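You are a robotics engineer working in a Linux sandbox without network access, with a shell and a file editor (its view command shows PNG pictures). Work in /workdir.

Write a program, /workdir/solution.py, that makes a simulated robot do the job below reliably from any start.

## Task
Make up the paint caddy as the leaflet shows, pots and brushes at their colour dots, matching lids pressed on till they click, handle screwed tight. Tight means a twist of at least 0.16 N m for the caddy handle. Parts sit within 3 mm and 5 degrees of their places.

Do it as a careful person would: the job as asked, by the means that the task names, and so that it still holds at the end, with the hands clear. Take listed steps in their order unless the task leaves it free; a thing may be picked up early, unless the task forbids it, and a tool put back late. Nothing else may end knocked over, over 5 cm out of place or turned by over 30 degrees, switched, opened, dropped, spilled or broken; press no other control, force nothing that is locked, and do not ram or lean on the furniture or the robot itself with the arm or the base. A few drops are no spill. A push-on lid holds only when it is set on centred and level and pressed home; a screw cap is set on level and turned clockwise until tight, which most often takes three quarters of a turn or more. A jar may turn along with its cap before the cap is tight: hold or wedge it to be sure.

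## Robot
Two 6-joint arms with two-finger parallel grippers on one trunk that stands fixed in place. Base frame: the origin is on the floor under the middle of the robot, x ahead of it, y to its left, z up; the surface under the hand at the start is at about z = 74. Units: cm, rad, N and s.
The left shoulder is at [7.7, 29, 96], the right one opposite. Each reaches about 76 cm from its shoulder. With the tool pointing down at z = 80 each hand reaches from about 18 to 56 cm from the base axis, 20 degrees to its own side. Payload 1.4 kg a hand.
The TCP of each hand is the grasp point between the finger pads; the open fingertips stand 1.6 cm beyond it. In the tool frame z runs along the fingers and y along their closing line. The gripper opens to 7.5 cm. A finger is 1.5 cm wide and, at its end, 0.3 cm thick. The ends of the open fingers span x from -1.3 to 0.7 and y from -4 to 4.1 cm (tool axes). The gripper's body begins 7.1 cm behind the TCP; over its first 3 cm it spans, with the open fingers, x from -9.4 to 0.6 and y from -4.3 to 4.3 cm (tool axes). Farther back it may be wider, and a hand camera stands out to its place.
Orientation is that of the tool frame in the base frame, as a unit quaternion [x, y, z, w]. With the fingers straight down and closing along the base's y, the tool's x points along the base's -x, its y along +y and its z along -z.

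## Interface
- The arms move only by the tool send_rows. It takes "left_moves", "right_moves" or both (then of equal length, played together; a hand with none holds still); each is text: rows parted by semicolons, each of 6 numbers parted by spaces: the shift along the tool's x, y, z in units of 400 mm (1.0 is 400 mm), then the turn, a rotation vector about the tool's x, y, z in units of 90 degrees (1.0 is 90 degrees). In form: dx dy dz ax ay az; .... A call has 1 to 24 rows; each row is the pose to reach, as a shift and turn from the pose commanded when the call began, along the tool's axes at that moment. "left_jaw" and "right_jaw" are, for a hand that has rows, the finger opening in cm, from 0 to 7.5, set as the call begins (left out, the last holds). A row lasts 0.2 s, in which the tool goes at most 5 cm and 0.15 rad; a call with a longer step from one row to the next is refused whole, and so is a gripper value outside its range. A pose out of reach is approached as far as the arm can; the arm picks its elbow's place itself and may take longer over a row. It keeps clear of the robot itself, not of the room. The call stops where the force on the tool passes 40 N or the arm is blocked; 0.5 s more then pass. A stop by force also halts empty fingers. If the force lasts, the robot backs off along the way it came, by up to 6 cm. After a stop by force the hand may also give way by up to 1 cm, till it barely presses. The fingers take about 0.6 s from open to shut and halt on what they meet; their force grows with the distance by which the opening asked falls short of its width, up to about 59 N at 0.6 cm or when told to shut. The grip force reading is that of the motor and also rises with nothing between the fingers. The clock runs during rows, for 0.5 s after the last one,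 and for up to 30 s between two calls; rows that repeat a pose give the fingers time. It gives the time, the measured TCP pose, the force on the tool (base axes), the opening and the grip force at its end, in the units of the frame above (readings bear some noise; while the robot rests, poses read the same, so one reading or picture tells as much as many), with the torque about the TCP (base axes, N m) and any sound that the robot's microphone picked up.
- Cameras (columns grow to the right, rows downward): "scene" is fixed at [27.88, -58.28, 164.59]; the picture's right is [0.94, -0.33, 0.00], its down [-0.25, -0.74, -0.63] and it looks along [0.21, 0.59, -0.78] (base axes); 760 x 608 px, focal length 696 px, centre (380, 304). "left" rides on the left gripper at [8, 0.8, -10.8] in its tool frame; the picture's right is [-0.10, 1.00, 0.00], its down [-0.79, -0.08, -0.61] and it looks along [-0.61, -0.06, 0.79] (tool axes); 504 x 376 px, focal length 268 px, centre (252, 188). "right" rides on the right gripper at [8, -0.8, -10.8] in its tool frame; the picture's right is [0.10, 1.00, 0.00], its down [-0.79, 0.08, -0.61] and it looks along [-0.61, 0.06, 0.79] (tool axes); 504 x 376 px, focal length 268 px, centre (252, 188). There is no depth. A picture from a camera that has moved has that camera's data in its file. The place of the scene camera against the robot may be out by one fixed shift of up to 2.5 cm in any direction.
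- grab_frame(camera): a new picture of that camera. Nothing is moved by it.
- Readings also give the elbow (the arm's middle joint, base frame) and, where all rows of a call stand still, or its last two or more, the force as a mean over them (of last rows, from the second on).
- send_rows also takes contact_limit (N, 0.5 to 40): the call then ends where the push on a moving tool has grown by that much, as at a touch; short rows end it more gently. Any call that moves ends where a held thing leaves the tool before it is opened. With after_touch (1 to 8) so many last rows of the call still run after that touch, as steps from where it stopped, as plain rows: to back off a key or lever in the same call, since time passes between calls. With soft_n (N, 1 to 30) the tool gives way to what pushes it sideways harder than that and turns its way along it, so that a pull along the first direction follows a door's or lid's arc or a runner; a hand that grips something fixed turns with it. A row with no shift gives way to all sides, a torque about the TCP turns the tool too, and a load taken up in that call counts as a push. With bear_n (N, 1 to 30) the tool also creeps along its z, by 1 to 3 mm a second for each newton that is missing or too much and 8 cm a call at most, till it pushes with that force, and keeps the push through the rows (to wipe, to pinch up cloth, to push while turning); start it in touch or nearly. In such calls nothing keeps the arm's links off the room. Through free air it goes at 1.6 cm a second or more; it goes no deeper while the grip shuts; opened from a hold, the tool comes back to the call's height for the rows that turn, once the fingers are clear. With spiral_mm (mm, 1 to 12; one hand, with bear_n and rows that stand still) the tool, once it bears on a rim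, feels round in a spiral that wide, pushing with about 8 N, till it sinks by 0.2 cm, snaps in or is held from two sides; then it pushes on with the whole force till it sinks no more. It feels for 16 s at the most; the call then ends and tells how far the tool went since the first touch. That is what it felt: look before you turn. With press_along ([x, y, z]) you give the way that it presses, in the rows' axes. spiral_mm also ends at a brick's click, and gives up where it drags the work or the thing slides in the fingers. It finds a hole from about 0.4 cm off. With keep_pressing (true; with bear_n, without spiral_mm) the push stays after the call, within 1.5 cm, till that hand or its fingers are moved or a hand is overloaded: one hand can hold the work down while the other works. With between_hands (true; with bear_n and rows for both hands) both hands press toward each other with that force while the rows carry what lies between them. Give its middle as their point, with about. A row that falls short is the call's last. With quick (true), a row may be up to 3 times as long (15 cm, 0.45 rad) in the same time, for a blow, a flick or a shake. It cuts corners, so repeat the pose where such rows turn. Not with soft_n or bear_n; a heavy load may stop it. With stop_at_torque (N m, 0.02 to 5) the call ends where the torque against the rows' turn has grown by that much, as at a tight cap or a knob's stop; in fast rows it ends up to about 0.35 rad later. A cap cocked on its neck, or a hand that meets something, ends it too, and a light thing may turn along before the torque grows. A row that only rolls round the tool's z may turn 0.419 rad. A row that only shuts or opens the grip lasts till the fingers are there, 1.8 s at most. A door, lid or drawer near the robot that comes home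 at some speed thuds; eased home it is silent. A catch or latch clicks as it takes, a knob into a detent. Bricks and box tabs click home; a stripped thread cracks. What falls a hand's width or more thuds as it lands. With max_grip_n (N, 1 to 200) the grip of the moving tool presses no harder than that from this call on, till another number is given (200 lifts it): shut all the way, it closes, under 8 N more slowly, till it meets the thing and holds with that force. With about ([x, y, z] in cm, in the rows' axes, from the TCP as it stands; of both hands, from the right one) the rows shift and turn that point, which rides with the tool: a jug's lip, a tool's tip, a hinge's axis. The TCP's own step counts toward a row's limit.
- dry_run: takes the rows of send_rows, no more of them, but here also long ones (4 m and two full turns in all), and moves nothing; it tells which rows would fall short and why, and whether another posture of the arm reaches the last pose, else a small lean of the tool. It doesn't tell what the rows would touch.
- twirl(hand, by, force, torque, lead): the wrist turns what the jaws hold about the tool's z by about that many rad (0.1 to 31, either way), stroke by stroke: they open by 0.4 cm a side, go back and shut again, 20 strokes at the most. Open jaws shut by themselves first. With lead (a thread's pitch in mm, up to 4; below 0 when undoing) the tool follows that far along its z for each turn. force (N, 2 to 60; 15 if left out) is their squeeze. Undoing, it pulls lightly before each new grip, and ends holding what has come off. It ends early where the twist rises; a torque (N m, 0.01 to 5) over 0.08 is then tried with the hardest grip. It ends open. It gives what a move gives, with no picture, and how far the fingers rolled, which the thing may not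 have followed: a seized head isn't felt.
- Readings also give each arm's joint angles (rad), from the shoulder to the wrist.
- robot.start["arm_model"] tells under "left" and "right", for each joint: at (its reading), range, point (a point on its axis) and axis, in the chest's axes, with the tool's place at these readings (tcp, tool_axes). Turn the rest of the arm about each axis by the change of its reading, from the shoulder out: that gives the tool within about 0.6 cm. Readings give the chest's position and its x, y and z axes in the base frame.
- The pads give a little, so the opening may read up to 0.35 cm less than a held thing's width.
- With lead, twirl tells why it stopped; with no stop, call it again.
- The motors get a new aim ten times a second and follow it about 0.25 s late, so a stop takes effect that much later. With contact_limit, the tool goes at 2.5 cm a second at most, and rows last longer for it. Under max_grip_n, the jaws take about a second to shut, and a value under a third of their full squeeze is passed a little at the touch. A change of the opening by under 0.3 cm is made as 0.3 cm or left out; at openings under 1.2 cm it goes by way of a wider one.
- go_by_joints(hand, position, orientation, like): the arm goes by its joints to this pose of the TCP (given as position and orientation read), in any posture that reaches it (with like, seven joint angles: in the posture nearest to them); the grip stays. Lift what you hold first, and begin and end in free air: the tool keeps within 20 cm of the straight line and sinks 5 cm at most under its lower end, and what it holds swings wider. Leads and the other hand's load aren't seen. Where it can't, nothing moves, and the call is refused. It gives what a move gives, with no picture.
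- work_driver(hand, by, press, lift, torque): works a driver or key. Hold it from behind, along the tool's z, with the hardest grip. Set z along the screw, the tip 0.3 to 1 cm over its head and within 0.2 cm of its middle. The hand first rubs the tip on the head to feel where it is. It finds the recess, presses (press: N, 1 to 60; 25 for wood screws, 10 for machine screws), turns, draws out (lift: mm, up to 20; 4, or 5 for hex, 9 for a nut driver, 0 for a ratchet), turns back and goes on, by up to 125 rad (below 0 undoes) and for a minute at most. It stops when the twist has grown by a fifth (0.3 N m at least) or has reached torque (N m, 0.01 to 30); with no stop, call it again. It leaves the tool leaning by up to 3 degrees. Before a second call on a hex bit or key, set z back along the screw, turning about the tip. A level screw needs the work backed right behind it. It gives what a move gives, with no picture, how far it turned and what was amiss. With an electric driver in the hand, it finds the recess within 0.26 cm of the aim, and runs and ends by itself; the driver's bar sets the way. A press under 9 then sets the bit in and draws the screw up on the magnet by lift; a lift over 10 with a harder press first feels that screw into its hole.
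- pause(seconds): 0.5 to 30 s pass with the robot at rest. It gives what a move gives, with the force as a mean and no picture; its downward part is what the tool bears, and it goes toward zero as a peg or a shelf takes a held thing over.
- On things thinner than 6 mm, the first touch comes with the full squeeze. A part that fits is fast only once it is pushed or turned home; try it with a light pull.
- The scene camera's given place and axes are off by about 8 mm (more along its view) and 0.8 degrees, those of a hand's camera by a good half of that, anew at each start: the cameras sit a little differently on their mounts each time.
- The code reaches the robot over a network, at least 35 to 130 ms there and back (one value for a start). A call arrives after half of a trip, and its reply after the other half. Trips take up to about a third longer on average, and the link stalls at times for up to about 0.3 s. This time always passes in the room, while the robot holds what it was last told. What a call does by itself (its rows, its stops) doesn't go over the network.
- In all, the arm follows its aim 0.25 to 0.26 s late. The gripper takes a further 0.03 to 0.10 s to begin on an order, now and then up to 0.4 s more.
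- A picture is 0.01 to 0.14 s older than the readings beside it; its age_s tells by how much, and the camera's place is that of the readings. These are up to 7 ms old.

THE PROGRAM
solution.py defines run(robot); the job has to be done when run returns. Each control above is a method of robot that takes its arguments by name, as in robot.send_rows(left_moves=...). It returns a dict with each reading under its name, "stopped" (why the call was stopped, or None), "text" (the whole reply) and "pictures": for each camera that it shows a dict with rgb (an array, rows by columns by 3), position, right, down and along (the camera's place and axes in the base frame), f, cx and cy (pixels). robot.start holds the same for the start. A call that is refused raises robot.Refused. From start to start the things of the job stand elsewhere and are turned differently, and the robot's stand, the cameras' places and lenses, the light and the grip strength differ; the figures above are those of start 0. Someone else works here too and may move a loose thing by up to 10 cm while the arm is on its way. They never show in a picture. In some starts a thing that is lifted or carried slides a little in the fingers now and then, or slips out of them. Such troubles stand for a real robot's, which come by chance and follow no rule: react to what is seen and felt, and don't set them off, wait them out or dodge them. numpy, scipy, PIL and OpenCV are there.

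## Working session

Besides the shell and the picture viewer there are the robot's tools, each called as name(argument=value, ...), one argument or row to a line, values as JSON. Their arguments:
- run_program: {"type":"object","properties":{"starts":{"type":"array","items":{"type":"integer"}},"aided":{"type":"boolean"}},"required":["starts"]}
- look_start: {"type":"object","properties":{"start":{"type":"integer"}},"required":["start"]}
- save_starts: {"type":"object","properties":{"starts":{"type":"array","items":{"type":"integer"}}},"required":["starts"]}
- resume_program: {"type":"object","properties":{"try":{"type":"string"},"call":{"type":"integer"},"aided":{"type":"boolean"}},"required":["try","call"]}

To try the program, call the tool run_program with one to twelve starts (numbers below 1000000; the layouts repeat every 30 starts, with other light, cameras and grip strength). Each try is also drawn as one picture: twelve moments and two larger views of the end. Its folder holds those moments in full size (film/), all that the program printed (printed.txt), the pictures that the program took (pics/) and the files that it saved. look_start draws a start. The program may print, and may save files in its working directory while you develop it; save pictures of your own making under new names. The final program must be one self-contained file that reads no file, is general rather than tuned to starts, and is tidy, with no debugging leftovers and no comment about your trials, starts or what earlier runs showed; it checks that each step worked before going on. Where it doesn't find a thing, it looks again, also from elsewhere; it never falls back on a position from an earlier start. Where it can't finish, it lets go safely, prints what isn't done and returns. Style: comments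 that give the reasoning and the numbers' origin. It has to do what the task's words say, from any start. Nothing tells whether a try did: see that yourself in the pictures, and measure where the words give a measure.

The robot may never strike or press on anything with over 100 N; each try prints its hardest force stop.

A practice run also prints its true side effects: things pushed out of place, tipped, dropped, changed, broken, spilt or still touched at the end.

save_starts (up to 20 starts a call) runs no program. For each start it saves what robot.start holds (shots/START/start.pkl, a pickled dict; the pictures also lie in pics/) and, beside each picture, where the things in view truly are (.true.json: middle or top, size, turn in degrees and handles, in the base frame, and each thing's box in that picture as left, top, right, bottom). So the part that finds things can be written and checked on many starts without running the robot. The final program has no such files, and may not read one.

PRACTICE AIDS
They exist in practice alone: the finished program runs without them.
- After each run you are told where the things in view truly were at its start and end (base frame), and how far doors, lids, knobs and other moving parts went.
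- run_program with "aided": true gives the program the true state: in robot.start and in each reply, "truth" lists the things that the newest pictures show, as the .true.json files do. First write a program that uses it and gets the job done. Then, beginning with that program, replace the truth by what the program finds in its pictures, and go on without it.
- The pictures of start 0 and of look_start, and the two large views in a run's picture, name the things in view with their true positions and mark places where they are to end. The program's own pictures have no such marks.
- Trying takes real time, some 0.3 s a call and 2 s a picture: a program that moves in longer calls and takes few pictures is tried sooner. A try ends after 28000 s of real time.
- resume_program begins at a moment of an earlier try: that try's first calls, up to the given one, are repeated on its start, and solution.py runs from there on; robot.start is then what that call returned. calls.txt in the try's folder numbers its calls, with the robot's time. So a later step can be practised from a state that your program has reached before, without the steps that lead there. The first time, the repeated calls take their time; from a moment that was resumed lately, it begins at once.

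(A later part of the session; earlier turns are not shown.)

```bash
cd /workdir/dev; ls -la . src; wc -l src/*.py; cat build.sh aid.py log.py expG.py
```

```text
.:
total 2572
drwxr-xr-x 4 agent agent    4096 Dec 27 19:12 .
drwxr-xr-x 9 agent agent    4096 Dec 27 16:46 ..
-rw-r--r-- 1 agent agent     690 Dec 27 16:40 a1.py
-rw-r--r-- 1 agent agent     672 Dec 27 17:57 a2.py
-rw-r--r-- 1 agent agent    1813 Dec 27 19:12 aid.py
-rw-r--r-- 1 agent agent    2221 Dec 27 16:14 base.py
-rwxr-xr-x 1 agent agent     135 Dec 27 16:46 build.sh
-rw-r--r-- 1 agent agent  214005 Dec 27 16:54 cal.pkl
-rw-r--r-- 1 agent agent    6847 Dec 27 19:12 e1.py
-rw-r--r-- 1 agent agent     464 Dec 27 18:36 ed.py
-rw-r--r-- 1 agent agent    2898 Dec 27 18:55 env.py
-rw-r--r-- 1 agent agent    1368 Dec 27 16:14 exp1.py
-rw-r--r-- 1 agent agent    1451 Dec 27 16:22 exp2.py
-rw-r--r-- 1 agent agent    1447 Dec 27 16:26 exp3.py
-rw-r--r-- 1 agent agent    1839 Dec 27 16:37 expA.py
-rw-r--r-- 1 agent agent     987 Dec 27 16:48 expB.py
-rw-r--r-- 1 agent agent    1073 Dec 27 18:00 expC.py
-rw-r--r-- 1 agent agent    1246 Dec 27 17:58 expD.py
-rw-r--r-- 1 agent agent    5444 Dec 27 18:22 expE.py
-rw-r--r-- 1 agent agent     637 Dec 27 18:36 expF.py
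-rw-r--r-- 1 agent agent     196 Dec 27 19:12 expG.py
-rw-r--r-- 1 agent agent 1056438 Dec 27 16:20 fits.pkl
-rw-r--r-- 1 agent agent   14526 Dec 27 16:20 fits.txt
-rw-r--r-- 1 agent agent 1054147 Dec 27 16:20 fits2.pkl
-rw-r--r-- 1 agent agent    3427 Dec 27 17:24 fitshape.py
-rw-r--r-- 1 agent agent    2772 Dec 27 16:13 kin.py
-rw-r--r-- 1 agent agent     575 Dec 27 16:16 load.py
-rw-r--r-- 1 agent agent     575 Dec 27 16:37 log.py
-rw-r--r-- 1 agent agent     544 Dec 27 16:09 mont.py
drwxr-xr-x 2 agent agent    4096 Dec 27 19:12 src
drwxr-xr-x 2 agent agent    4096 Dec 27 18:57 src_v1
-rw-r--r-- 1 agent agent     298 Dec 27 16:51 sv.py
-rw-r--r-- 1 agent agent    1403 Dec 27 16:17 t1.py
-rw-r--r-- 1 agent agent    2267 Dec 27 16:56 t10.py
-rw-r--r-- 1 agent agent     217 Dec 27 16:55 t11.py
-rw-r--r-- 1 agent agent    1552 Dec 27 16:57 t12.py
-rw-r--r-- 1 agent agent     753 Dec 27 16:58 t13.py
-rw-r--r-- 1 agent agent     339 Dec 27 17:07 t14.py
-rw-r--r-- 1 agent agent    1038 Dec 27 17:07 t15.py
-rw-r--r-- 1 agent agent     778 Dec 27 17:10 t16.py
-rw-r--r-- 1 agent agent     384 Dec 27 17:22 t17.py
-rw-r--r-- 1 agent agent     640 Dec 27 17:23 t18.py
-rw-r--r-- 1 agent agent     819 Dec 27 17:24 t19.py
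-rw-r--r-- 1 agent agent    1726 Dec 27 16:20 t2.py
-rw-r--r-- 1 agent agent     236 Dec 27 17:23 t20.py
-rw-r--r-- 1 agent agent     955 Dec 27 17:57 t21.py
-rw-r--r-- 1 agent agent     769 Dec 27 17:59 t22.py
-rw-r--r-- 1 agent agent     399 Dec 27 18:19 t23.py
-rw-r--r-- 1 agent agent     484 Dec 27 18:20 t24.py
-rw-r--r-- 1 agent agent     535 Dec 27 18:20 t25.py
-rw-r--r-- 1 agent agent     783 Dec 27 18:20 t26.py
-rw-r--r-- 1 agent agent     542 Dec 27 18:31 t27.py
-rw-r--r-- 1 agent agent    1159 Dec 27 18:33 t28.py
-rw-r--r-- 1 agent agent     441 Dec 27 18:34 t29.py
-rw-r--r-- 1 agent agent    2525 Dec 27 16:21 t3.py
-rw-r--r-- 1 agent agent    1335 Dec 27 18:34 t30.py
-rw-r--r-- 1 agent agent     452 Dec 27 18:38 t31.py
-rw-r--r-- 1 agent agent     974 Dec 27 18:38 t32.py
-rw-r--r-- 1 agent agent     181 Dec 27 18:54 t33.py
-rw-r--r-- 1 agent agent    1186 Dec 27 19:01 t34.py
-rw-r--r-- 1 agent agent     679 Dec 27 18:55 t35.py
-rw-r--r-- 1 agent agent     607 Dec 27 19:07 t36.py
-rw-r--r-- 1 agent agent    1210 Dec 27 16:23 t4.py
-rw-r--r-- 1 agent agent    1564 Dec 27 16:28 t5.py
-rw-r--r-- 1 agent agent    3746 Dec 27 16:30 t6.py
-rw-r--r-- 1 agent agent     976 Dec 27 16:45 t7.py
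-rw-r--r-- 1 agent agent     883 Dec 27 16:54 t8.py
-rw-r--r-- 1 agent agent    3083 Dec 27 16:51 t9.py
-rw-r--r-- 1 agent agent     635 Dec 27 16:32 truths.py
-rw-r--r-- 1 agent agent    5779 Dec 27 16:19 vis0.py
-rw-r--r-- 1 agent agent    1230 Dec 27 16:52 zoom.py

src:
total 128
drwxr-xr-x 2 agent agent  4096 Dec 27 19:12 .
drwxr-xr-x 4 agent agent  4096 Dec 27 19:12 ..
-rw-r--r-- 1 agent agent  4601 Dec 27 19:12 10_kin.py
-rw-r--r-- 1 agent agent  8182 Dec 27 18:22 20_vision.py
-rw-r--r-- 1 agent agent 15244 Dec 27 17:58 30_arm.py
-rw-r--r-- 1 agent agent  6301 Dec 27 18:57 40_caddy.py
-rw-r--r-- 1 agent agent  6339 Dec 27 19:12 45_things.py
-rw-r--r-- 1 agent agent 14896 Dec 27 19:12 47_find.py
-rw-r--r-- 1 agent agent  5508 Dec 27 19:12 50_plan.py
-rw-r--r-- 1 agent agent  5419 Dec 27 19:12 55_grasp.py
-rw-r--r-- 1 agent agent 15242 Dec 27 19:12 70_bench.py
-rw-r--r-- 1 agent agent 15580 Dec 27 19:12 80_skills.py
-rw-r--r-- 1 agent agent  6164 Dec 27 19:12 85_job.py
   112 src/10_kin.py
   157 src/20_vision.py
   279 src/30_arm.py
   117 src/40_caddy.py
   115 src/45_things.py
   231 src/47_find.py
   116 src/50_plan.py
    94 src/55_grasp.py
   264 src/70_bench.py
   283 src/80_skills.py
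   121 src/85_job.py
  1889 total
#!/bin/sh
cd /workdir/dev; cat src/[1-8]*.py log.py "$@" > ../solution.py; python -m py_compile ../solution.py && wc -l ../solution.py

ORG=np.array([54.7,29.4,DECK])
def tname(n): return tuple(n.replace('paint pot','pot').replace('pot lid','lid').replace('paintbrush','brush').replace('rinse','grey').replace('caddy','brown').split()[::-1])
def tell(b,th):
    robot=b.robot; tr=[t for t in robot.log[-1]['r'].get('truth') or [] if tname(t['name'])==(th.kind,th.colour)]
    if not tr: return
    off=[t for t in robot.start['truth'] if t['name']=='orange paintbrush'][0]['centre'][1]; t=tr[0]
    print('    TRUE',np.array(t['centre'])-ORG-[0,off,0]-np.r_[th.home,0],'tilt',t['tilt'],'yaw',t['yaw'],t['foot_top_z'])
def keep(b,robot):
    robot.save(caddy=b.caddy.mat,arms={s:dict(errors=a.errors,sightings=a.sightings,mount=a.mount,ff=tuple(a.finger_fit or ()),trail=a.trail) for s,a in b.arms.items()},views=getattr(b,'kept',[]))
_look=Bench.look
def look_(self,arm,rough=False):
    v=_look(self,arm,rough); K=self.__dict__.setdefault('kept',[])
    K.append((arm.side,dict(rgb=v.rgb.astype(np.uint8),hidden=v.hidden,p=v.p,R=v.R,f=v.f,centre=v.centre,gap=v.gap,tool=v.tool,state=v.state,call=len(self.robot.log),cad=v.caddy and (v.caddy.p,v.caddy.R),
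        load=arm.load and (arm.load.kind,arm.load.colour,arm.load.held),things={k:(t.p,t.R,t.lost,t.placed) for k,t in self.things.items()})))
    if self.surveyed: print('  [v%d c%d]'%(len(K)-1,len(self.robot.log)),end='')
    return v
Bench.look=look_
import os,contextlib,traceback
START=int(os.getcwd().split('start')[-1]) if 'start' in os.getcwd() else 0
def run(robot):
    np.set_printoptions(precision=2,suppress=True,linewidth=200)
    with open('out.txt','w',buffering=1) as f, contextlib.redirect_stdout(f), contextlib.redirect_stderr(f):
        robot=Logged(robot); b=Job(robot)
        try: main(b)
        except Exception: traceback.print_exc()
        finally: keep(b,robot)


import pickle, time
class Logged:
    def __init__(s,robot): s.r=robot; s.start=robot.start; s.Refused=robot.Refused; s.log=[]; s.note=None
    def __getattr__(s,name):
        def f(**kw):
            r=getattr(s.r,name)(**kw)
            q={k:v for k,v in r.items() if k!='pictures'}; q['pictures']={c:{a:b for a,b in p.items() if a!='rgb'} for c,p in r['pictures'].items()}
            s.log.append(dict(call=name,kw=kw,r=q,note=s.note,t=time.time())); return r
        return f
    def save(s,**kw): pickle.dump(dict(start=s.start,log=s.log,**kw),open('log.pkl','wb'))

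DEBUG=1
def main(b):
    global SQUEEZE
    k=START-100
    if k<4:
        SQUEEZE=(12,20,30,55)[k]; b.work(('handle',))
    elif k<8: b.work(('beaker','brush'))
    else: b.work(('pot','lid'))
```

```bash
cd /workdir/dev; cat src/10_kin.py src/20_vision.py src/30_arm.py
```

```text
import collections
import copy
import itertools

import cv2
import numpy as np
from scipy import ndimage
from scipy.optimize import least_squares, linear_sum_assignment
from scipy.spatial.transform import Rotation

rad, deg, norm = np.radians, np.degrees, np.linalg.norm
UP = np.array([0.0, 0.0, 1.0])


# ---------------------------------------------------------------- geometry

def rot(axis, angle):
    """Rotation matrices about 'x', 'y' or 'z', for any array of angles."""
    angle = np.asarray(angle, float)
    i = 'xyz'.index(axis)
    j, k = (i + 1) % 3, (i + 2) % 3
    R = np.zeros(angle.shape + (3, 3))
    R[..., i, i] = 1
    R[..., j, j] = R[..., k, k] = np.cos(angle)
    R[..., k, j] = np.sin(angle)
    R[..., j, k] = -np.sin(angle)
    return R


def turn(vector):
    return Rotation.from_rotvec(vector).as_matrix()


def rotvec(R):
    return Rotation.from_matrix(R).as_rotvec()


def unit(v):
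    return v / (norm(v, axis=-1, keepdims=True) + 1e-12)


def apply(R, v):
    return np.einsum('...ij,...j->...i', R, v)


def aim(heading, pitch, roll=0):
    """Tool axes for fingers that lean from straight down by `pitch` toward `heading` (degrees)."""
    return rot('z', rad(heading)) @ rot('y', -rad(pitch)) @ rot('x', rad(roll)) @ np.diag([-1.0, 1.0, -1.0])


class Kinematics:
    """The arm as a turntable, three parallel hinges and a two-axis wrist, sized from the robot's own arm model."""

    JOINTS = [0, 1, 3, 4, 5, 6]  # the third of the seven readings is a dummy

    def __init__(self, model, chest):
        at = np.array(model['at'])[self.JOINTS]
        point = np.array(model['point'])[self.JOINTS] + chest
        axis = np.array(model['axis'], float)[self.JOINTS]
        side = np.sign(axis[0, 2])
        self.sign = np.array([side, 1, 1, 1, side, side])
        self.zero = np.array([0, 0, 0, 0, np.pi / 2, 0])
        self.range = np.sort((np.array(model['range'])[self.JOINTS] - self.zero[:, None]) * self.sign[:, None], axis=1)
        self.base = np.r_[point[0, :2], point[1, 2]]
        forearm = point[3] - point[2]
        wrist = point[4] + axis[4] * ((point[5] - point[4]) @ axis[4])
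        self.links = norm(point[1, :2] - point[0, :2]), norm(point[2] - point[1]), norm(forearm), norm(wrist - point[3])
        self.bend = at[1] + at[2] - np.arctan2(norm(forearm[:2]), forearm[2])
        self.tool = np.array(model['tool_axes']) @ (np.array(model['tcp']) + chest - wrist)

    def angles(self, reading):
        return (np.array(reading)[self.JOINTS] - self.zero) * self.sign

    def chain(self, q):
        """The joints' axes, a point on each, and the TCP's position and axes."""
        l0, l1, l2, l3 = self.links
        A = rot('z', q[..., 0])
        shoulder = self.base + l0 * A[..., 0]
        elbow = shoulder + l1 * (A @ rot('y', q[..., 1]))[..., 2]
        hinge = elbow + l2 * (A @ rot('y', q[..., 1] + q[..., 2] - self.bend))[..., 2]
        B = A @ rot('y', q[..., 1] + q[..., 2] + q[..., 3])
        wrist = hinge + l3 * B[..., 2]
        R = B @ rot('x', q[..., 4]) @ rot('z', q[..., 5])
        axes = np.stack([A[..., 2], A[..., 1], A[..., 1], A[..., 1], B[..., 0], R[..., 2]], -2)
        points = np.stack([self.base + 0 * shoulder, shoulder, elbow, hinge, wrist, wrist], -2)
        return axes, points, wrist + R @ self.tool, R

    def pose(self, q):
        return self.chain(q)[2:]

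    def solve(self, p, R):
        """Joint angles for any array of poses, elbow up; NaN where the pose is out of reach."""
        l0, l1, l2, l3 = self.links
        w = p - R @ self.tool - self.base
        q0 = np.arctan2(w[..., 1], w[..., 0])
        M = rot('z', -q0) @ R
        slope = np.arctan2(M[..., 0, 2], M[..., 2, 2]) % (2 * np.pi)
        r = np.hypot(w[..., 0], w[..., 1]) - l0 - l3 * np.sin(slope)
        z = w[..., 2] - l3 * np.cos(slope)
        cosine = (r * r + z * z - l1 * l1 - l2 * l2) / (2 * l1 * l2)
        fold = np.arccos(np.where(np.abs(cosine) <= 1, cosine, np.nan))
        q1 = np.arctan2(r, z) - np.arctan2(l2 * np.sin(fold), l1 + l2 * np.cos(fold))
        q2 = fold + self.bend
        q4 = -np.arcsin(np.clip(M[..., 1, 2], -1, 1))
        q5 = np.arctan2(M[..., 1, 0], M[..., 1, 1])
        return np.stack(np.broadcast_arrays(q0, q1, q2, slope - q1 - q2, q4, q5), -1)

    def margin(self, q):
        """Radians left to the nearest joint limit; a nearly straight elbow counts as one."""
        room = np.minimum(q - self.range[:, 0], self.range[:, 1] - q)
        room[..., 2] = np.minimum(room[..., 2], (q[..., 2] - self.bend - 0.2) / 2)
        return np.nan_to_num(room.min(-1), nan=-1)


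# ---------------------------------------------------------------- pictures

class View:
    """A picture with the place of its camera; `hidden` marks the pixels that fingers or other things cover."""

    def __init__(self, picture, p=None, R=None):
        if R is None:
            p = np.array(picture['position'])
            R = Rotation.from_matrix(np.c_[picture['right'], picture['down'], picture['along']]).as_matrix()
        self.p, self.R, self.f = p, R, picture['f']
        self.centre = np.array([picture['cx'], picture['cy']]) - 0.5  # array indices count pixel middles
        self.rgb = picture['rgb'].astype(np.float32)
        self.hidden = np.zeros(self.rgb.shape[:2], np.uint8)

    def project(self, P):
        Q = (P - self.p) @ self.R
        return Q[..., :2] / np.maximum(Q[..., 2:], 0.5) * self.f + self.centre

    def shows(self, uv, border=3):
        height, width = self.hidden.shape
        u, v = np.rint(uv[..., 0]).astype(int), np.rint(uv[..., 1]).astype(int)
        inside = (u >= border) & (u < width - border) & (v >= border) & (v < height - border)
        return inside & (self.hidden[np.clip(v, 0, height - 1), np.clip(u, 0, width - 1)] == 0)

    def cover(self, P, grow=3):
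        """Hides what lies behind the convex body round the points P."""
        hull = cv2.convexHull(np.rint(self.project(P)).astype(np.int32))
        cv2.fillConvexPoly(self.hidden, hull, 1)
        cv2.polylines(self.hidden, [hull], True, 1, 2 * grow)

    def covered(self, bodies):
        """A copy in which these convex bodies are hidden too."""
        other = copy.copy(self)
        other.hidden = self.hidden.copy()
        for P in bodies:
            if ((P - self.p) @ self.R[:, 2]).min() > 1:
                other.cover(P)
        return other

    def seen_from(self, p, R):
        """A copy whose camera is given in the frame with origin p and axes R."""
        other = copy.copy(self)
        other.p, other.R = (self.p - p) @ R, R.T @ self.R
        return other

    def normals(self, P, tangents):
        """Unit normals in the picture of curves through P, on the right hand of their tangents."""
        t = unit(self.project(P + 0.01 * tangents) - self.project(P))
        return np.c_[-t[:, 1], t[:, 0]]


def sample(image, uv, how=cv2.INTER_LINEAR):
    flat = uv.reshape(-1, 1, 2).astype(np.float32)
    step = 30000  # remap takes fewer than 2**15 rows
    parts = [cv2.remap(image, flat[i:i + step], None, how, borderMode=cv2.BORDER_REPLICATE)
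             for i in range(0, max(len(flat), 1), step) if len(flat)]
    return np.concatenate(parts or [np.zeros(0)]).reshape(uv.shape[:-1] + image.shape[2:])


# Brightness and two opponent colours. Brightness counts less, as shade and shadow make edges in it alone.
OPPONENT = np.array([[0.577, 0.577, 0.577], [0.707, -0.707, 0], [0.408, 0.408, -0.816]]) * [[0.45], [1], [1]]


def find_edges(view, uv, normals, reach, tint):
    """How far along each normal the best edge lies (px) and its step; `tint` is the colour step looked for, if known."""
    s = np.arange(-reach - 1, reach + 1.01, 0.5)
    profile = sample(view.rgb, uv[:, None] + s[:, None] * normals[:, None], cv2.INTER_CUBIC)
    step = profile[:, 2:] - profile[:, :-2]
    step = norm(step @ OPPONENT.T, axis=2) if tint is None else np.einsum('ijk,ik->ij', step, tint)
    s = s[1:-1]
    peak = (step[:, 1:-1] >= step[:, 2:]) & (step[:, 1:-1] >= step[:, :-2])
    k = ((step * np.exp(-0.5 * (s / reach) ** 2))[:, 1:-1] * peak).argmax(1) + 1
    i = np.arange(len(k))
    a, b, c = step[i, k - 1], step[i, k], step[i, k + 1]
    return s[k] + np.clip(0.25 * (a - c) / np.minimum(a - 2 * b + c, -1e-6), -0.25, 0.25), b * peak[i, k - 1]


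Fit = collections.namedtuple('Fit', 'p R information matched visible')


def align(views, outline, p, R, prior, reaches, faint=4):
    """Shifts and turns a rigid model till its outline lies on the edges in the pictures.

    outline(view, p, R) gives points, their normals in the picture and their colour steps. `prior` is the inverse
    covariance of the shift (cm) and turn (rad) from where it begins. Edges are sought `reaches` px away, round by round.
    """
    p0, R0, information, matched, visible = p, R, prior, 0, 0
    for reach in reaches:
        slopes, misses, visible = [np.zeros((0, 6))], [np.zeros(0)], 0
        for view in views:
            P, normals, tint = outline(view, p, R)
            uv, depth = view.project(P), (P - view.p) @ view.R[:, 2]
            keep = view.shows(uv) & (depth > 2)
            if not keep.any():
                continue
            P, normals, uv, depth = P[keep], normals[keep], uv[keep], depth[keep]
            miss, step = find_edges(view, uv, normals, reach, None if tint is None else tint[keep])
            push = np.c_[normals * view.f, -np.sum(normals * (uv - view.centre), 1)] / depth[:, None] @ view.R.T
            slopes.append(np.c_[push, np.cross(P - p, push)][step > faint])
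            misses.append(miss[step > faint])
            visible += len(P)
        J, miss = np.vstack(slopes), np.concatenate(misses)
        drift, x = np.r_[p - p0, rotvec(R @ R0.T)], np.zeros(6)
        for scale in (reach / 2, reach / 3, reach / 4, reach / 5):
            # Neighbouring edge points share their errors, so each counts as good to 0.8 px and no better.
            weight = 1 / (1 + ((miss - J @ x) / scale) ** 2) / max(0.8, reach / 4) ** 2
            information = (J.T * weight) @ J + prior
            x = np.linalg.solve(information, (J.T * weight) @ miss - prior @ drift)
        p, R = p + x[:3], turn(x[3:]) @ R
        matched = int(np.sum(np.abs(miss - J @ x) < 0.8))
    return Fit(p, R, information - prior, matched, visible)


def spread(shift, angle):
    """The prior for `align` from standard deviations in cm and degrees, each one number or three."""
    return np.diag(1 / np.r_[np.broadcast_to(shift, 3), rad(np.broadcast_to(angle, 3))] ** 2)


def ring(radius, count):
    a = np.arange(count) * 2 * np.pi / count
    return radius * np.c_[np.cos(a), np.sin(a), 0 * a]


# ---------------------------------------------------------------- the gripper's shape

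# One finger in tool axes as (x, distance outward from its pad, z), measured from its outline in the pictures.
FINGER = np.array([
    (-0.3, 0, 1.6), (0.7, 0, 1.6), (-0.3, 0.25, 1.6), (0.7, 0.25, 1.6),
    (0.7, 0, 0.6), (0.7, 0.42, 0.6), (-1.3, 0, 0.55), (-1.3, 0.4, 0.55), (-0.3, 0.45, 0.5),
    (0.7, 0, -0.4), (0.7, 0.6, -0.4), (-2.2, 0, -0.4), (-2.2, 0.6, -0.4), (-0.7, 0.65, -0.4),
    (0.7, 0, -1.7), (0.7, 1.0, -1.7), (-3.1, 0, -1.3), (-3.1, 0.8, -1.3), (-1.2, 1.0, -1.5),
    (0.7, 0, -3), (0.7, 1.5, -3), (-4.9, 0, -3.1), (-4.9, 1.5, -3.1), (-2, 1.7, -3), (-4, 0, -2.2),
    (0.7, 0, -4.6), (0.7, 2.8, -4.6), (-6.7, 0, -4.2), (-6.7, 2.3, -4.2), (-3, 2.8, -4.6), (-5.8, 0, -3.65),
    (-9, 0, -4.7), (-9, 2.8, -4.7), (-9, 2.8, -6), (0.7, 2.8, -6), (-4, 2.8, -6), (-7.9, 0, -4.45)])
# Stretches of it that stand out against the background: two ends, the side of the background, points on it.
FINGER_EDGES = [((0.7, 0.298, 1.3), (0.7, 0.547, -0.1), 1, 14), ((0.7, 0.595, -0.71), (0.7, 1.271, -2.48), 1, 16),
                ((-0.55, -0.012, 1.34), (-1.2, -0.006, 0.655), -1, 8), ((-1.48, -0.007, 0.365), (-2.92, 0.097, -1.115), -1, 12)]
PALM = np.array([(x, y, -4.7) for x in (0.7, -1.5, -4, -6.5, -9) for y in (-1.5, 0, 1.5)]
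                + [(x, y, z) for x in (0.6, -2.7, -6, -9.4) for y in (-4.3, -2, 0, 2, 4.3) for z in (-6, -8.6)])


def finger(side, gap, points=FINGER):
    return (points + [0, gap / 2, 0]) * [1, side, 1]


def finger_outline(view, p, R):
    """The edges of both fingers at the opening of that picture; the fingers are darker than what lies behind."""
    points, tangents = [], []
    for side in (-1, 1):
        for a, b, outward, count in FINGER_EDGES[:4 if view.gap > 2.5 else 2]:
            line = finger(side, view.gap, np.linspace(a, b, count))
            points.append(line)
            tangents.append(np.tile((line[0] - line[1]) * outward * side, (count, 1)))
    P = p + np.vstack(points) @ R.T
    return P, view.normals(P, np.vstack(tangents) @ R.T), np.full(P.shape, 0.577)


# ---------------------------------------------------------------- one arm

class Trouble(Exception):
    """A step did not work; the text tells why."""


class Arm:
    """An arm with soft, sticking joints whose readings are off by degrees: its command, and a model of where it truly is."""

    STIFFNESS = np.array([80.0, 80, 80, 10, 10, 10])  # N m/rad, from the force read at known command offsets
    # Friction stops each joint this far short of its command, moving up and moving down. Refined as the arm moves.
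    TRAIL = rad([[0.33, 1.3, 0.9, 1.25, 0.95, 0.8], [-0.33, -1.7, -1.25, -1.3, -0.95, -0.8]])
    # The errors of the readings, as expected and their spread (from fits to pictures of the caddy). For each joint:
    # zero offset, sag per unit of weight, play and gain. Then shift and tilt of the shoulder and of the camera's mount.
    EXPECTED = np.r_[rad([0, 0, -1.75, 1.1, 0, 0]), rad([0, 0.07, 0.46, 0.1, 0, 0]), -rad([0.14, 0.13, 0.07, 0, 0.12, 0.02]),
                     rad([0, 0, 0, 0.3, 0, 0.2]), 0, 0, 0, rad([0, -0.85]), np.zeros(6)]
    SPREAD = np.r_[rad([5, 1, 1.2, 2.5, 2.5, 2.5]), rad([0.01, 0.04, 0.15, 0.3, 0.5, 0.1]), rad([0.04] * 6),
                   rad([0.2, 0.3, 0.3, 0.4, 0.5, 0.4]), 4, 4, 0.4, rad([0.3, 0.3]), [0.5] * 3, rad([0.4] * 3)]
    MIDDLE = rad([0, 25, 75, 65, 0, 0])  # the usual posture, about which the gains count

    def __init__(self, robot, side):
        start = robot.start
        self.robot, self.side = robot, side
        self.kin = Kinematics(start['arm_model'][side], np.array(start['chest position']))
        self.trail, self.errors = self.TRAIL.copy(), self.EXPECTED.copy()
        self.read(start)
        self.command = self.q.copy()
        p, R = self.kin.pose(self.q)
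        given = View(start['pictures'][side])
        self.mount = R.T @ (given.p - p), R.T @ given.R
        self.sightings, self.finger_fit = [], None
        self.load = None  # the thing in the fingers
        self.heard = ''

    def read(self, reply):
        # The joints read to 0.0005 rad and the TCP to 0.01 cm, so the TCP's reading sharpens the joints'.
        q = self.kin.angles(reply[self.side + '_joint angles'])
        axes, points, tcp, _ = self.kin.chain(q)
        J, miss = np.cross(axes, tcp - points).T, np.array(reply[self.side + '_position']) - tcp
        self.q = q + J.T @ np.linalg.solve(J @ J.T + np.eye(3) * (0.01 / 0.0005) ** 2, miss)
        self.gap = reply[self.side + '_finger_gap']
        self.reply = reply

    # -- where it truly is

    def slack(self):
        """To which side each joint's play is taken up, -1 to 1."""
        return np.tanh(2 * (self.command - self.q) / self.TRAIL[0])

    def weight(self, q):
        """The torque of the arm's own weight on each joint (kg dm), from rough masses of its four main parts."""
        axes, points, _, R = self.kin.chain(q)
        middles = [(points[..., i, :] + points[..., i + 1, :]) / 2 for i in (1, 2, 3)] + [points[..., 4, :] + 6 * R[..., 2]]
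        torque = np.zeros_like(q)
        for middle, mass, borne_by in zip(middles, (1.3, 1.0, 0.5, 0.8), (2, 3, 4, 6)):
            lever = middle[..., None, :] - points
            torque[..., :borne_by] += mass / 10 * (lever[..., 0] * axes[..., 1] - lever[..., 1] * axes[..., 0])[..., :borne_by]
        return torque

    def true_angles(self, q, slack, x, weight=None):
        return q + x[:6] + x[6:12] * (self.weight(q) if weight is None else weight) + x[12:18] * slack + x[18:24] * (q - self.MIDDLE)

    def chain(self, q, slack=0.0, errors=None, weight=None):
        """The joints' true axes and points and the tool's true pose at the readings q."""
        x = self.errors if errors is None else errors
        axes, points, p, R = self.kin.chain(self.true_angles(q, slack, x, weight))
        tilt, base = rot('x', x[27]) @ rot('y', x[28]), self.kin.base
        return axes @ tilt.T, (points - base) @ tilt.T + base + x[24:27], (p - base) @ tilt.T + base + x[24:27], tilt @ R

    def pose(self, q=None):
        """The true TCP position and tool axes, now or at the readings q."""
        return (self.chain(self.q, self.slack()) if q is None else self.chain(q))[2:]

    def readings_for(self, p, R):
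        x, base = self.errors, self.kin.base
        tilt = rot('x', x[27]) @ rot('y', x[28])
        true = self.kin.solve((p - base - x[24:27]) @ tilt + base, tilt.T @ R)
        q = true - x[:6]
        for _ in range(2):
            q = q + true - self.true_angles(q, 0, x)
        return q

    def jacobian(self, point, q=None):
        """Shift (cm) and turn of a point that rides with the tool, per radian of each joint."""
        axes, points, _, _ = self.chain(self.q if q is None else q)
        return np.c_[np.cross(axes, point - points), axes].T

    def on_mount(self, p, R, errors=None):
        """The camera's place and axes for a pose of the tool."""
        x = self.errors if errors is None else errors
        return p + R @ (self.mount[0] + x[29:32]), R @ turn(x[32:35]) @ self.mount[1]

    def locate(self, view):
        """Places a picture of this hand's camera by the model as it now stands."""
        view.tool = self.chain(*view.state)[2:]
        view.p, view.R = self.on_mount(*view.tool)

    # -- looking

    def look(self):
        """A picture from the hand's camera, placed by the arm's model, with the gripper's own parts hidden."""
        self.read(self.robot.pause(seconds=0.5))  # the joints creep on for a moment after a move
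        p, R = self.pose()
        view = View(self.robot.grab_frame(camera=self.side)['pictures'][self.side], *self.on_mount(p, R))
        view.arm, view.gap, view.tool, view.state = self, self.gap, (p, R), (self.q, self.slack())
        for side in (-1, 1):
            view.cover(p + finger(side, self.gap) @ R.T)
        view.cover(p + PALM @ R.T)
        return view

    def fit_fingers(self, views):
        """Finds how the camera sits on its mount from the outline of the fingers, in pictures at different openings."""
        plain = []
        for view in views:
            view = copy.copy(view)
            (view.p, view.R), view.hidden = self.mount, np.zeros_like(view.hidden)
            plain.append(view)
        # The mount's error turns about the camera, which a turn about the TCP mimics only together with a shift.
        lever = np.eye(6)
        lever[:3, 3:] = np.cross(self.mount[0], np.eye(3)).T * -1
        prior = lever.T @ spread(0.5, 0.4) @ lever
        self.finger_fit = align(plain, finger_outline, np.zeros(3), np.eye(3), prior, (24, 16, 10, 6, 4, 3, 2, 2), 6)
        self.calibrate()

    def note(self, view, fit, p, R):
        """Keeps a fit of the caddy, which stands at p and R, as one more measurement of the arm's errors."""
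        q, slack = view.state
        J = self.jacobian(p, q)
        # Besides the picture's own uncertainty, the model misses each joint by about 0.06 degrees.
        covariance = np.linalg.inv(fit.information + spread(5, 20)) + J @ J.T * rad(0.06) ** 2 + np.linalg.inv(spread(0.02, 0.02))
        self.sightings.append((q, slack, view.R.T @ (fit.p - view.p), view.R.T @ fit.R @ R.T, p,
                               np.linalg.inv(np.linalg.cholesky(covariance))))
        self.calibrate()

    def calibrate(self):
        """Least squares for the errors over all sightings of the caddy and the fit of the fingers."""
        if self.sightings:
            q, slack, seen_p, seen_R, true_p, whiten = map(np.array, zip(*self.sightings))
            weight = self.weight(q)
        if self.finger_fit:
            root = np.linalg.cholesky(self.finger_fit.information + spread(5, 20)).T
            fingers = self.mount[1].T @ (self.finger_fit.p - self.mount[0]), self.mount[1].T @ self.finger_fit.R

        def misses(x):
            parts = [(x - self.EXPECTED) / self.SPREAD]
            if self.finger_fit:
                p, R = self.on_mount(np.zeros(3), np.eye(3), x)
                parts.append(root @ np.r_[p + R @ fingers[0], rotvec(R @ fingers[1])])
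            if self.sightings:
                p, R = self.on_mount(*self.chain(q, slack, x, weight)[2:], x)
                parts.append(apply(whiten, np.c_[p + apply(R, seen_p) - true_p, rotvec(R @ seen_R)]).ravel())
            return np.concatenate(parts)

        result = least_squares(misses, self.errors, x_scale=self.SPREAD, loss='soft_l1', f_scale=2.5, max_nfev=60, ftol=1e-4)
        self.errors, self.misfit = result.x, result.fun

    # -- moving

    def send(self, path, jaw=None, **options):
        """Commands these joint angles one after the other, in rows within the robot's 5 cm and 0.15 rad."""
        rows, a = [], self.command
        for b in path:
            (pa, Ra), (pb, Rb) = self.kin.pose(a), self.kin.pose(b)
            count = int(max(norm(pb - pa) / 4, norm(rotvec(Ra.T @ Rb)) / 0.12, np.abs(b - a).max() / 0.15)) + 1
            rows += [a + (b - a) * (i + 1) / count for i in range(count)]
            a = b
        rows = np.clip(rows, self.kin.range[:, 0] + 0.004, self.kin.range[:, 1] - 0.004)
        rows[:, 2] = np.maximum(rows[:, 2], self.kin.bend + 0.12)  # a straight elbow would make the robot cut the row short
        if jaw is not None:
            options[self.side + '_jaw'] = float(np.clip(jaw, 0, 7.5))
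        for i in range(0, len(rows), 24):
            (p0, R0), (P, R) = self.kin.pose(self.command), self.kin.pose(rows[i:i + 24])
            steps = np.c_[(P - p0) @ R0 / 40, rotvec(R0.T @ R) / (np.pi / 2)]
            options[self.side + '_moves'] = ';'.join(' '.join('%.6f' % v for v in step) for step in steps)
            self.read(self.robot.send_rows(**options))
            self.command = rows[i:i + 24][-1]
            self.heard += self.reply['text']
            if self.reply['stopped'] or 'out of reach' in self.reply['text']:
                why = self.reply['stopped'] or 'out of reach'
                self.reset_command()
                raise Trouble('the %s arm was stopped: %s' % (self.side, why))

    def reset_command(self):
        """After a stop the robot has changed its command in a way that isn't told; a joint move sets it anew."""
        p, R = self.kin.pose(self.q)
        self.command = self.q.copy()
        for rise in (0.3, 1.5):
            goal = self.kin.solve(p + rise * UP, R)
            try:
                self.read(self.robot.go_by_joints(hand=self.side, position=list(p + rise * UP), like=self.reply[self.side + '_joint angles'],
                                                  orientation=list(Rotation.from_matrix(R).as_quat())))
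            except self.robot.Refused:
                continue
            self.command = self.q.copy() if np.isnan(goal).any() else goal
            return

    def lead(self, way):
        """What friction holds each joint back by, for ways from -1 (down) to 1 (up)."""
        return self.trail.mean(0) + np.clip(way, -1, 1) * (self.trail[0] - self.trail[1]) / 2

    def move(self, path, **options):
        """Takes the readings along `path` through free air: each joint's command runs ahead by its friction."""
        path = np.vstack([self.q, path])
        # Easing in over the last step halves the scatter of where the joints stick.
        path = np.vstack([path[:-1], path[-2] + np.array([0.55, 0.85, 0.97, 0.999, 1])[:, None] * (path[-1] - path[-2])])
        steps, whole = np.diff(path, axis=0), path[-1] - path[0]
        moving = np.abs(path - self.q).max(0) > rad(0.12)  # finer steps drown in the joints' sticking
        leads = self.lead(np.sign(steps))
        # A joint that is to stay is left well inside its friction. The first row takes up most of the others' slack,
        # so that they set off together.
        resting = np.clip(self.command, self.q + self.lead(-0.7), self.q + self.lead(0.7))
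        self.send(np.where(moving, np.vstack([self.q + self.lead(0.7 * np.sign(steps[0])), path[1:] + leads]), resting), **options)
        for j in np.flatnonzero((np.abs(whole) > rad(1)) & (steps[-1] * whole > 0)):
            way = int(whole[j] < 0)
            share = np.clip((self.command[j] - self.q[j]) / self.TRAIL[way, j], 0.5, 1.6)
            self.trail[way, j] += 0.25 * (share * self.TRAIL[way, j] - self.trail[way, j])

    def press(self, path, point, force, twist=(0, 0, 0), **options):
        """Goes along `path` in touch with something. The joints are springs, so commands that lie beyond the path by
        torque over stiffness make `point` (tool axes) push with `force` (N) and `twist` (N m): one for all rows, or one each."""
        p, R = self.pose(path)
        wrench = np.c_[np.broadcast_to(force, p.shape) / 100, np.broadcast_to(twist, p.shape)]
        give = np.array([w @ self.jacobian(at, q) for w, at, q in zip(wrench, p + R @ point, path)]) / self.STIFFNESS
        # Friction is made up for in the direction in which a joint moves or, where it hardly does, pushes.
        steps = np.diff(np.vstack([self.q, path]), axis=0)
        self.send(path + give + self.lead(steps / rad(0.1) + 0.5 * np.clip(give / self.TRAIL[0], -1, 1)), **options)

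    def relax(self):
        """Takes the push off all joints, where they stand."""
        self.send([self.q + self.lead(0)])

    def path(self, p, R):
        path = self.readings_for(p, R)
        if np.isnan(path).any():
            raise Trouble('the way is out of reach')
        return path

    def line(self, p, R, step=2.0):
        """The readings along a straight way of the tool from where it is to p and R."""
        p0, R0 = self.pose(self.q)
        w = rotvec(R @ R0.T)
        count = int(max(norm(p - p0) / step, norm(w) / rad(3 * step))) + 1
        t = np.arange(1, count + 1)[:, None] / count
        return self.path(p0 + t * (p - p0), turn(t * w) @ R0)

    def trim(self, point, goal, within, tries=4):
        """Brings `point` (tool axes) over or under `goal`. The big joints stick by 2 to 3 mm at the hand and the wrist's
        by a third of that, so the wrist does it alone where it can."""
        for _ in range(tries):
            p, R = self.pose()
            miss = (goal - p - R @ point)[:2]
            if norm(miss) < within:
                return
            J = self.jacobian(p + R @ point)[:2]
            best = (np.inf,)
            for joints in ([3], [4], [3, 4], [1, 4], [2, 4], [0, 3], [0, 1], [0, 2]):
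                step = np.zeros(6)
                step[joints] = np.linalg.lstsq(J[:, joints], miss, rcond=None)[0]
                full = self.jacobian(p + R @ point)
                cost = (norm(J @ step - miss) ** 2 + np.sum((J[:, joints] * rad(0.2)) ** 2)
                        + (0.15 * (full[2] @ step)) ** 2 + (0.05 * deg(norm(full[3:] @ step))) ** 2)
                best = min(best, (cost, step), key=lambda option: option[0])
            self.move([self.q + best[1]])

    def grip(self, jaw, **options):
        self.send([self.command], jaw=jaw, **options)

    # -- what it holds

    def load_pose(self):
        p, R = self.pose()
        return p + R @ self.load.held[0], R @ self.load.held[1]

    def tool_for(self, p, R):
        """Where the tool has to be for its load to have the middle p and the axes R."""
        R = R @ self.load.held[1].T
        return p - R @ self.load.held[0], R
```

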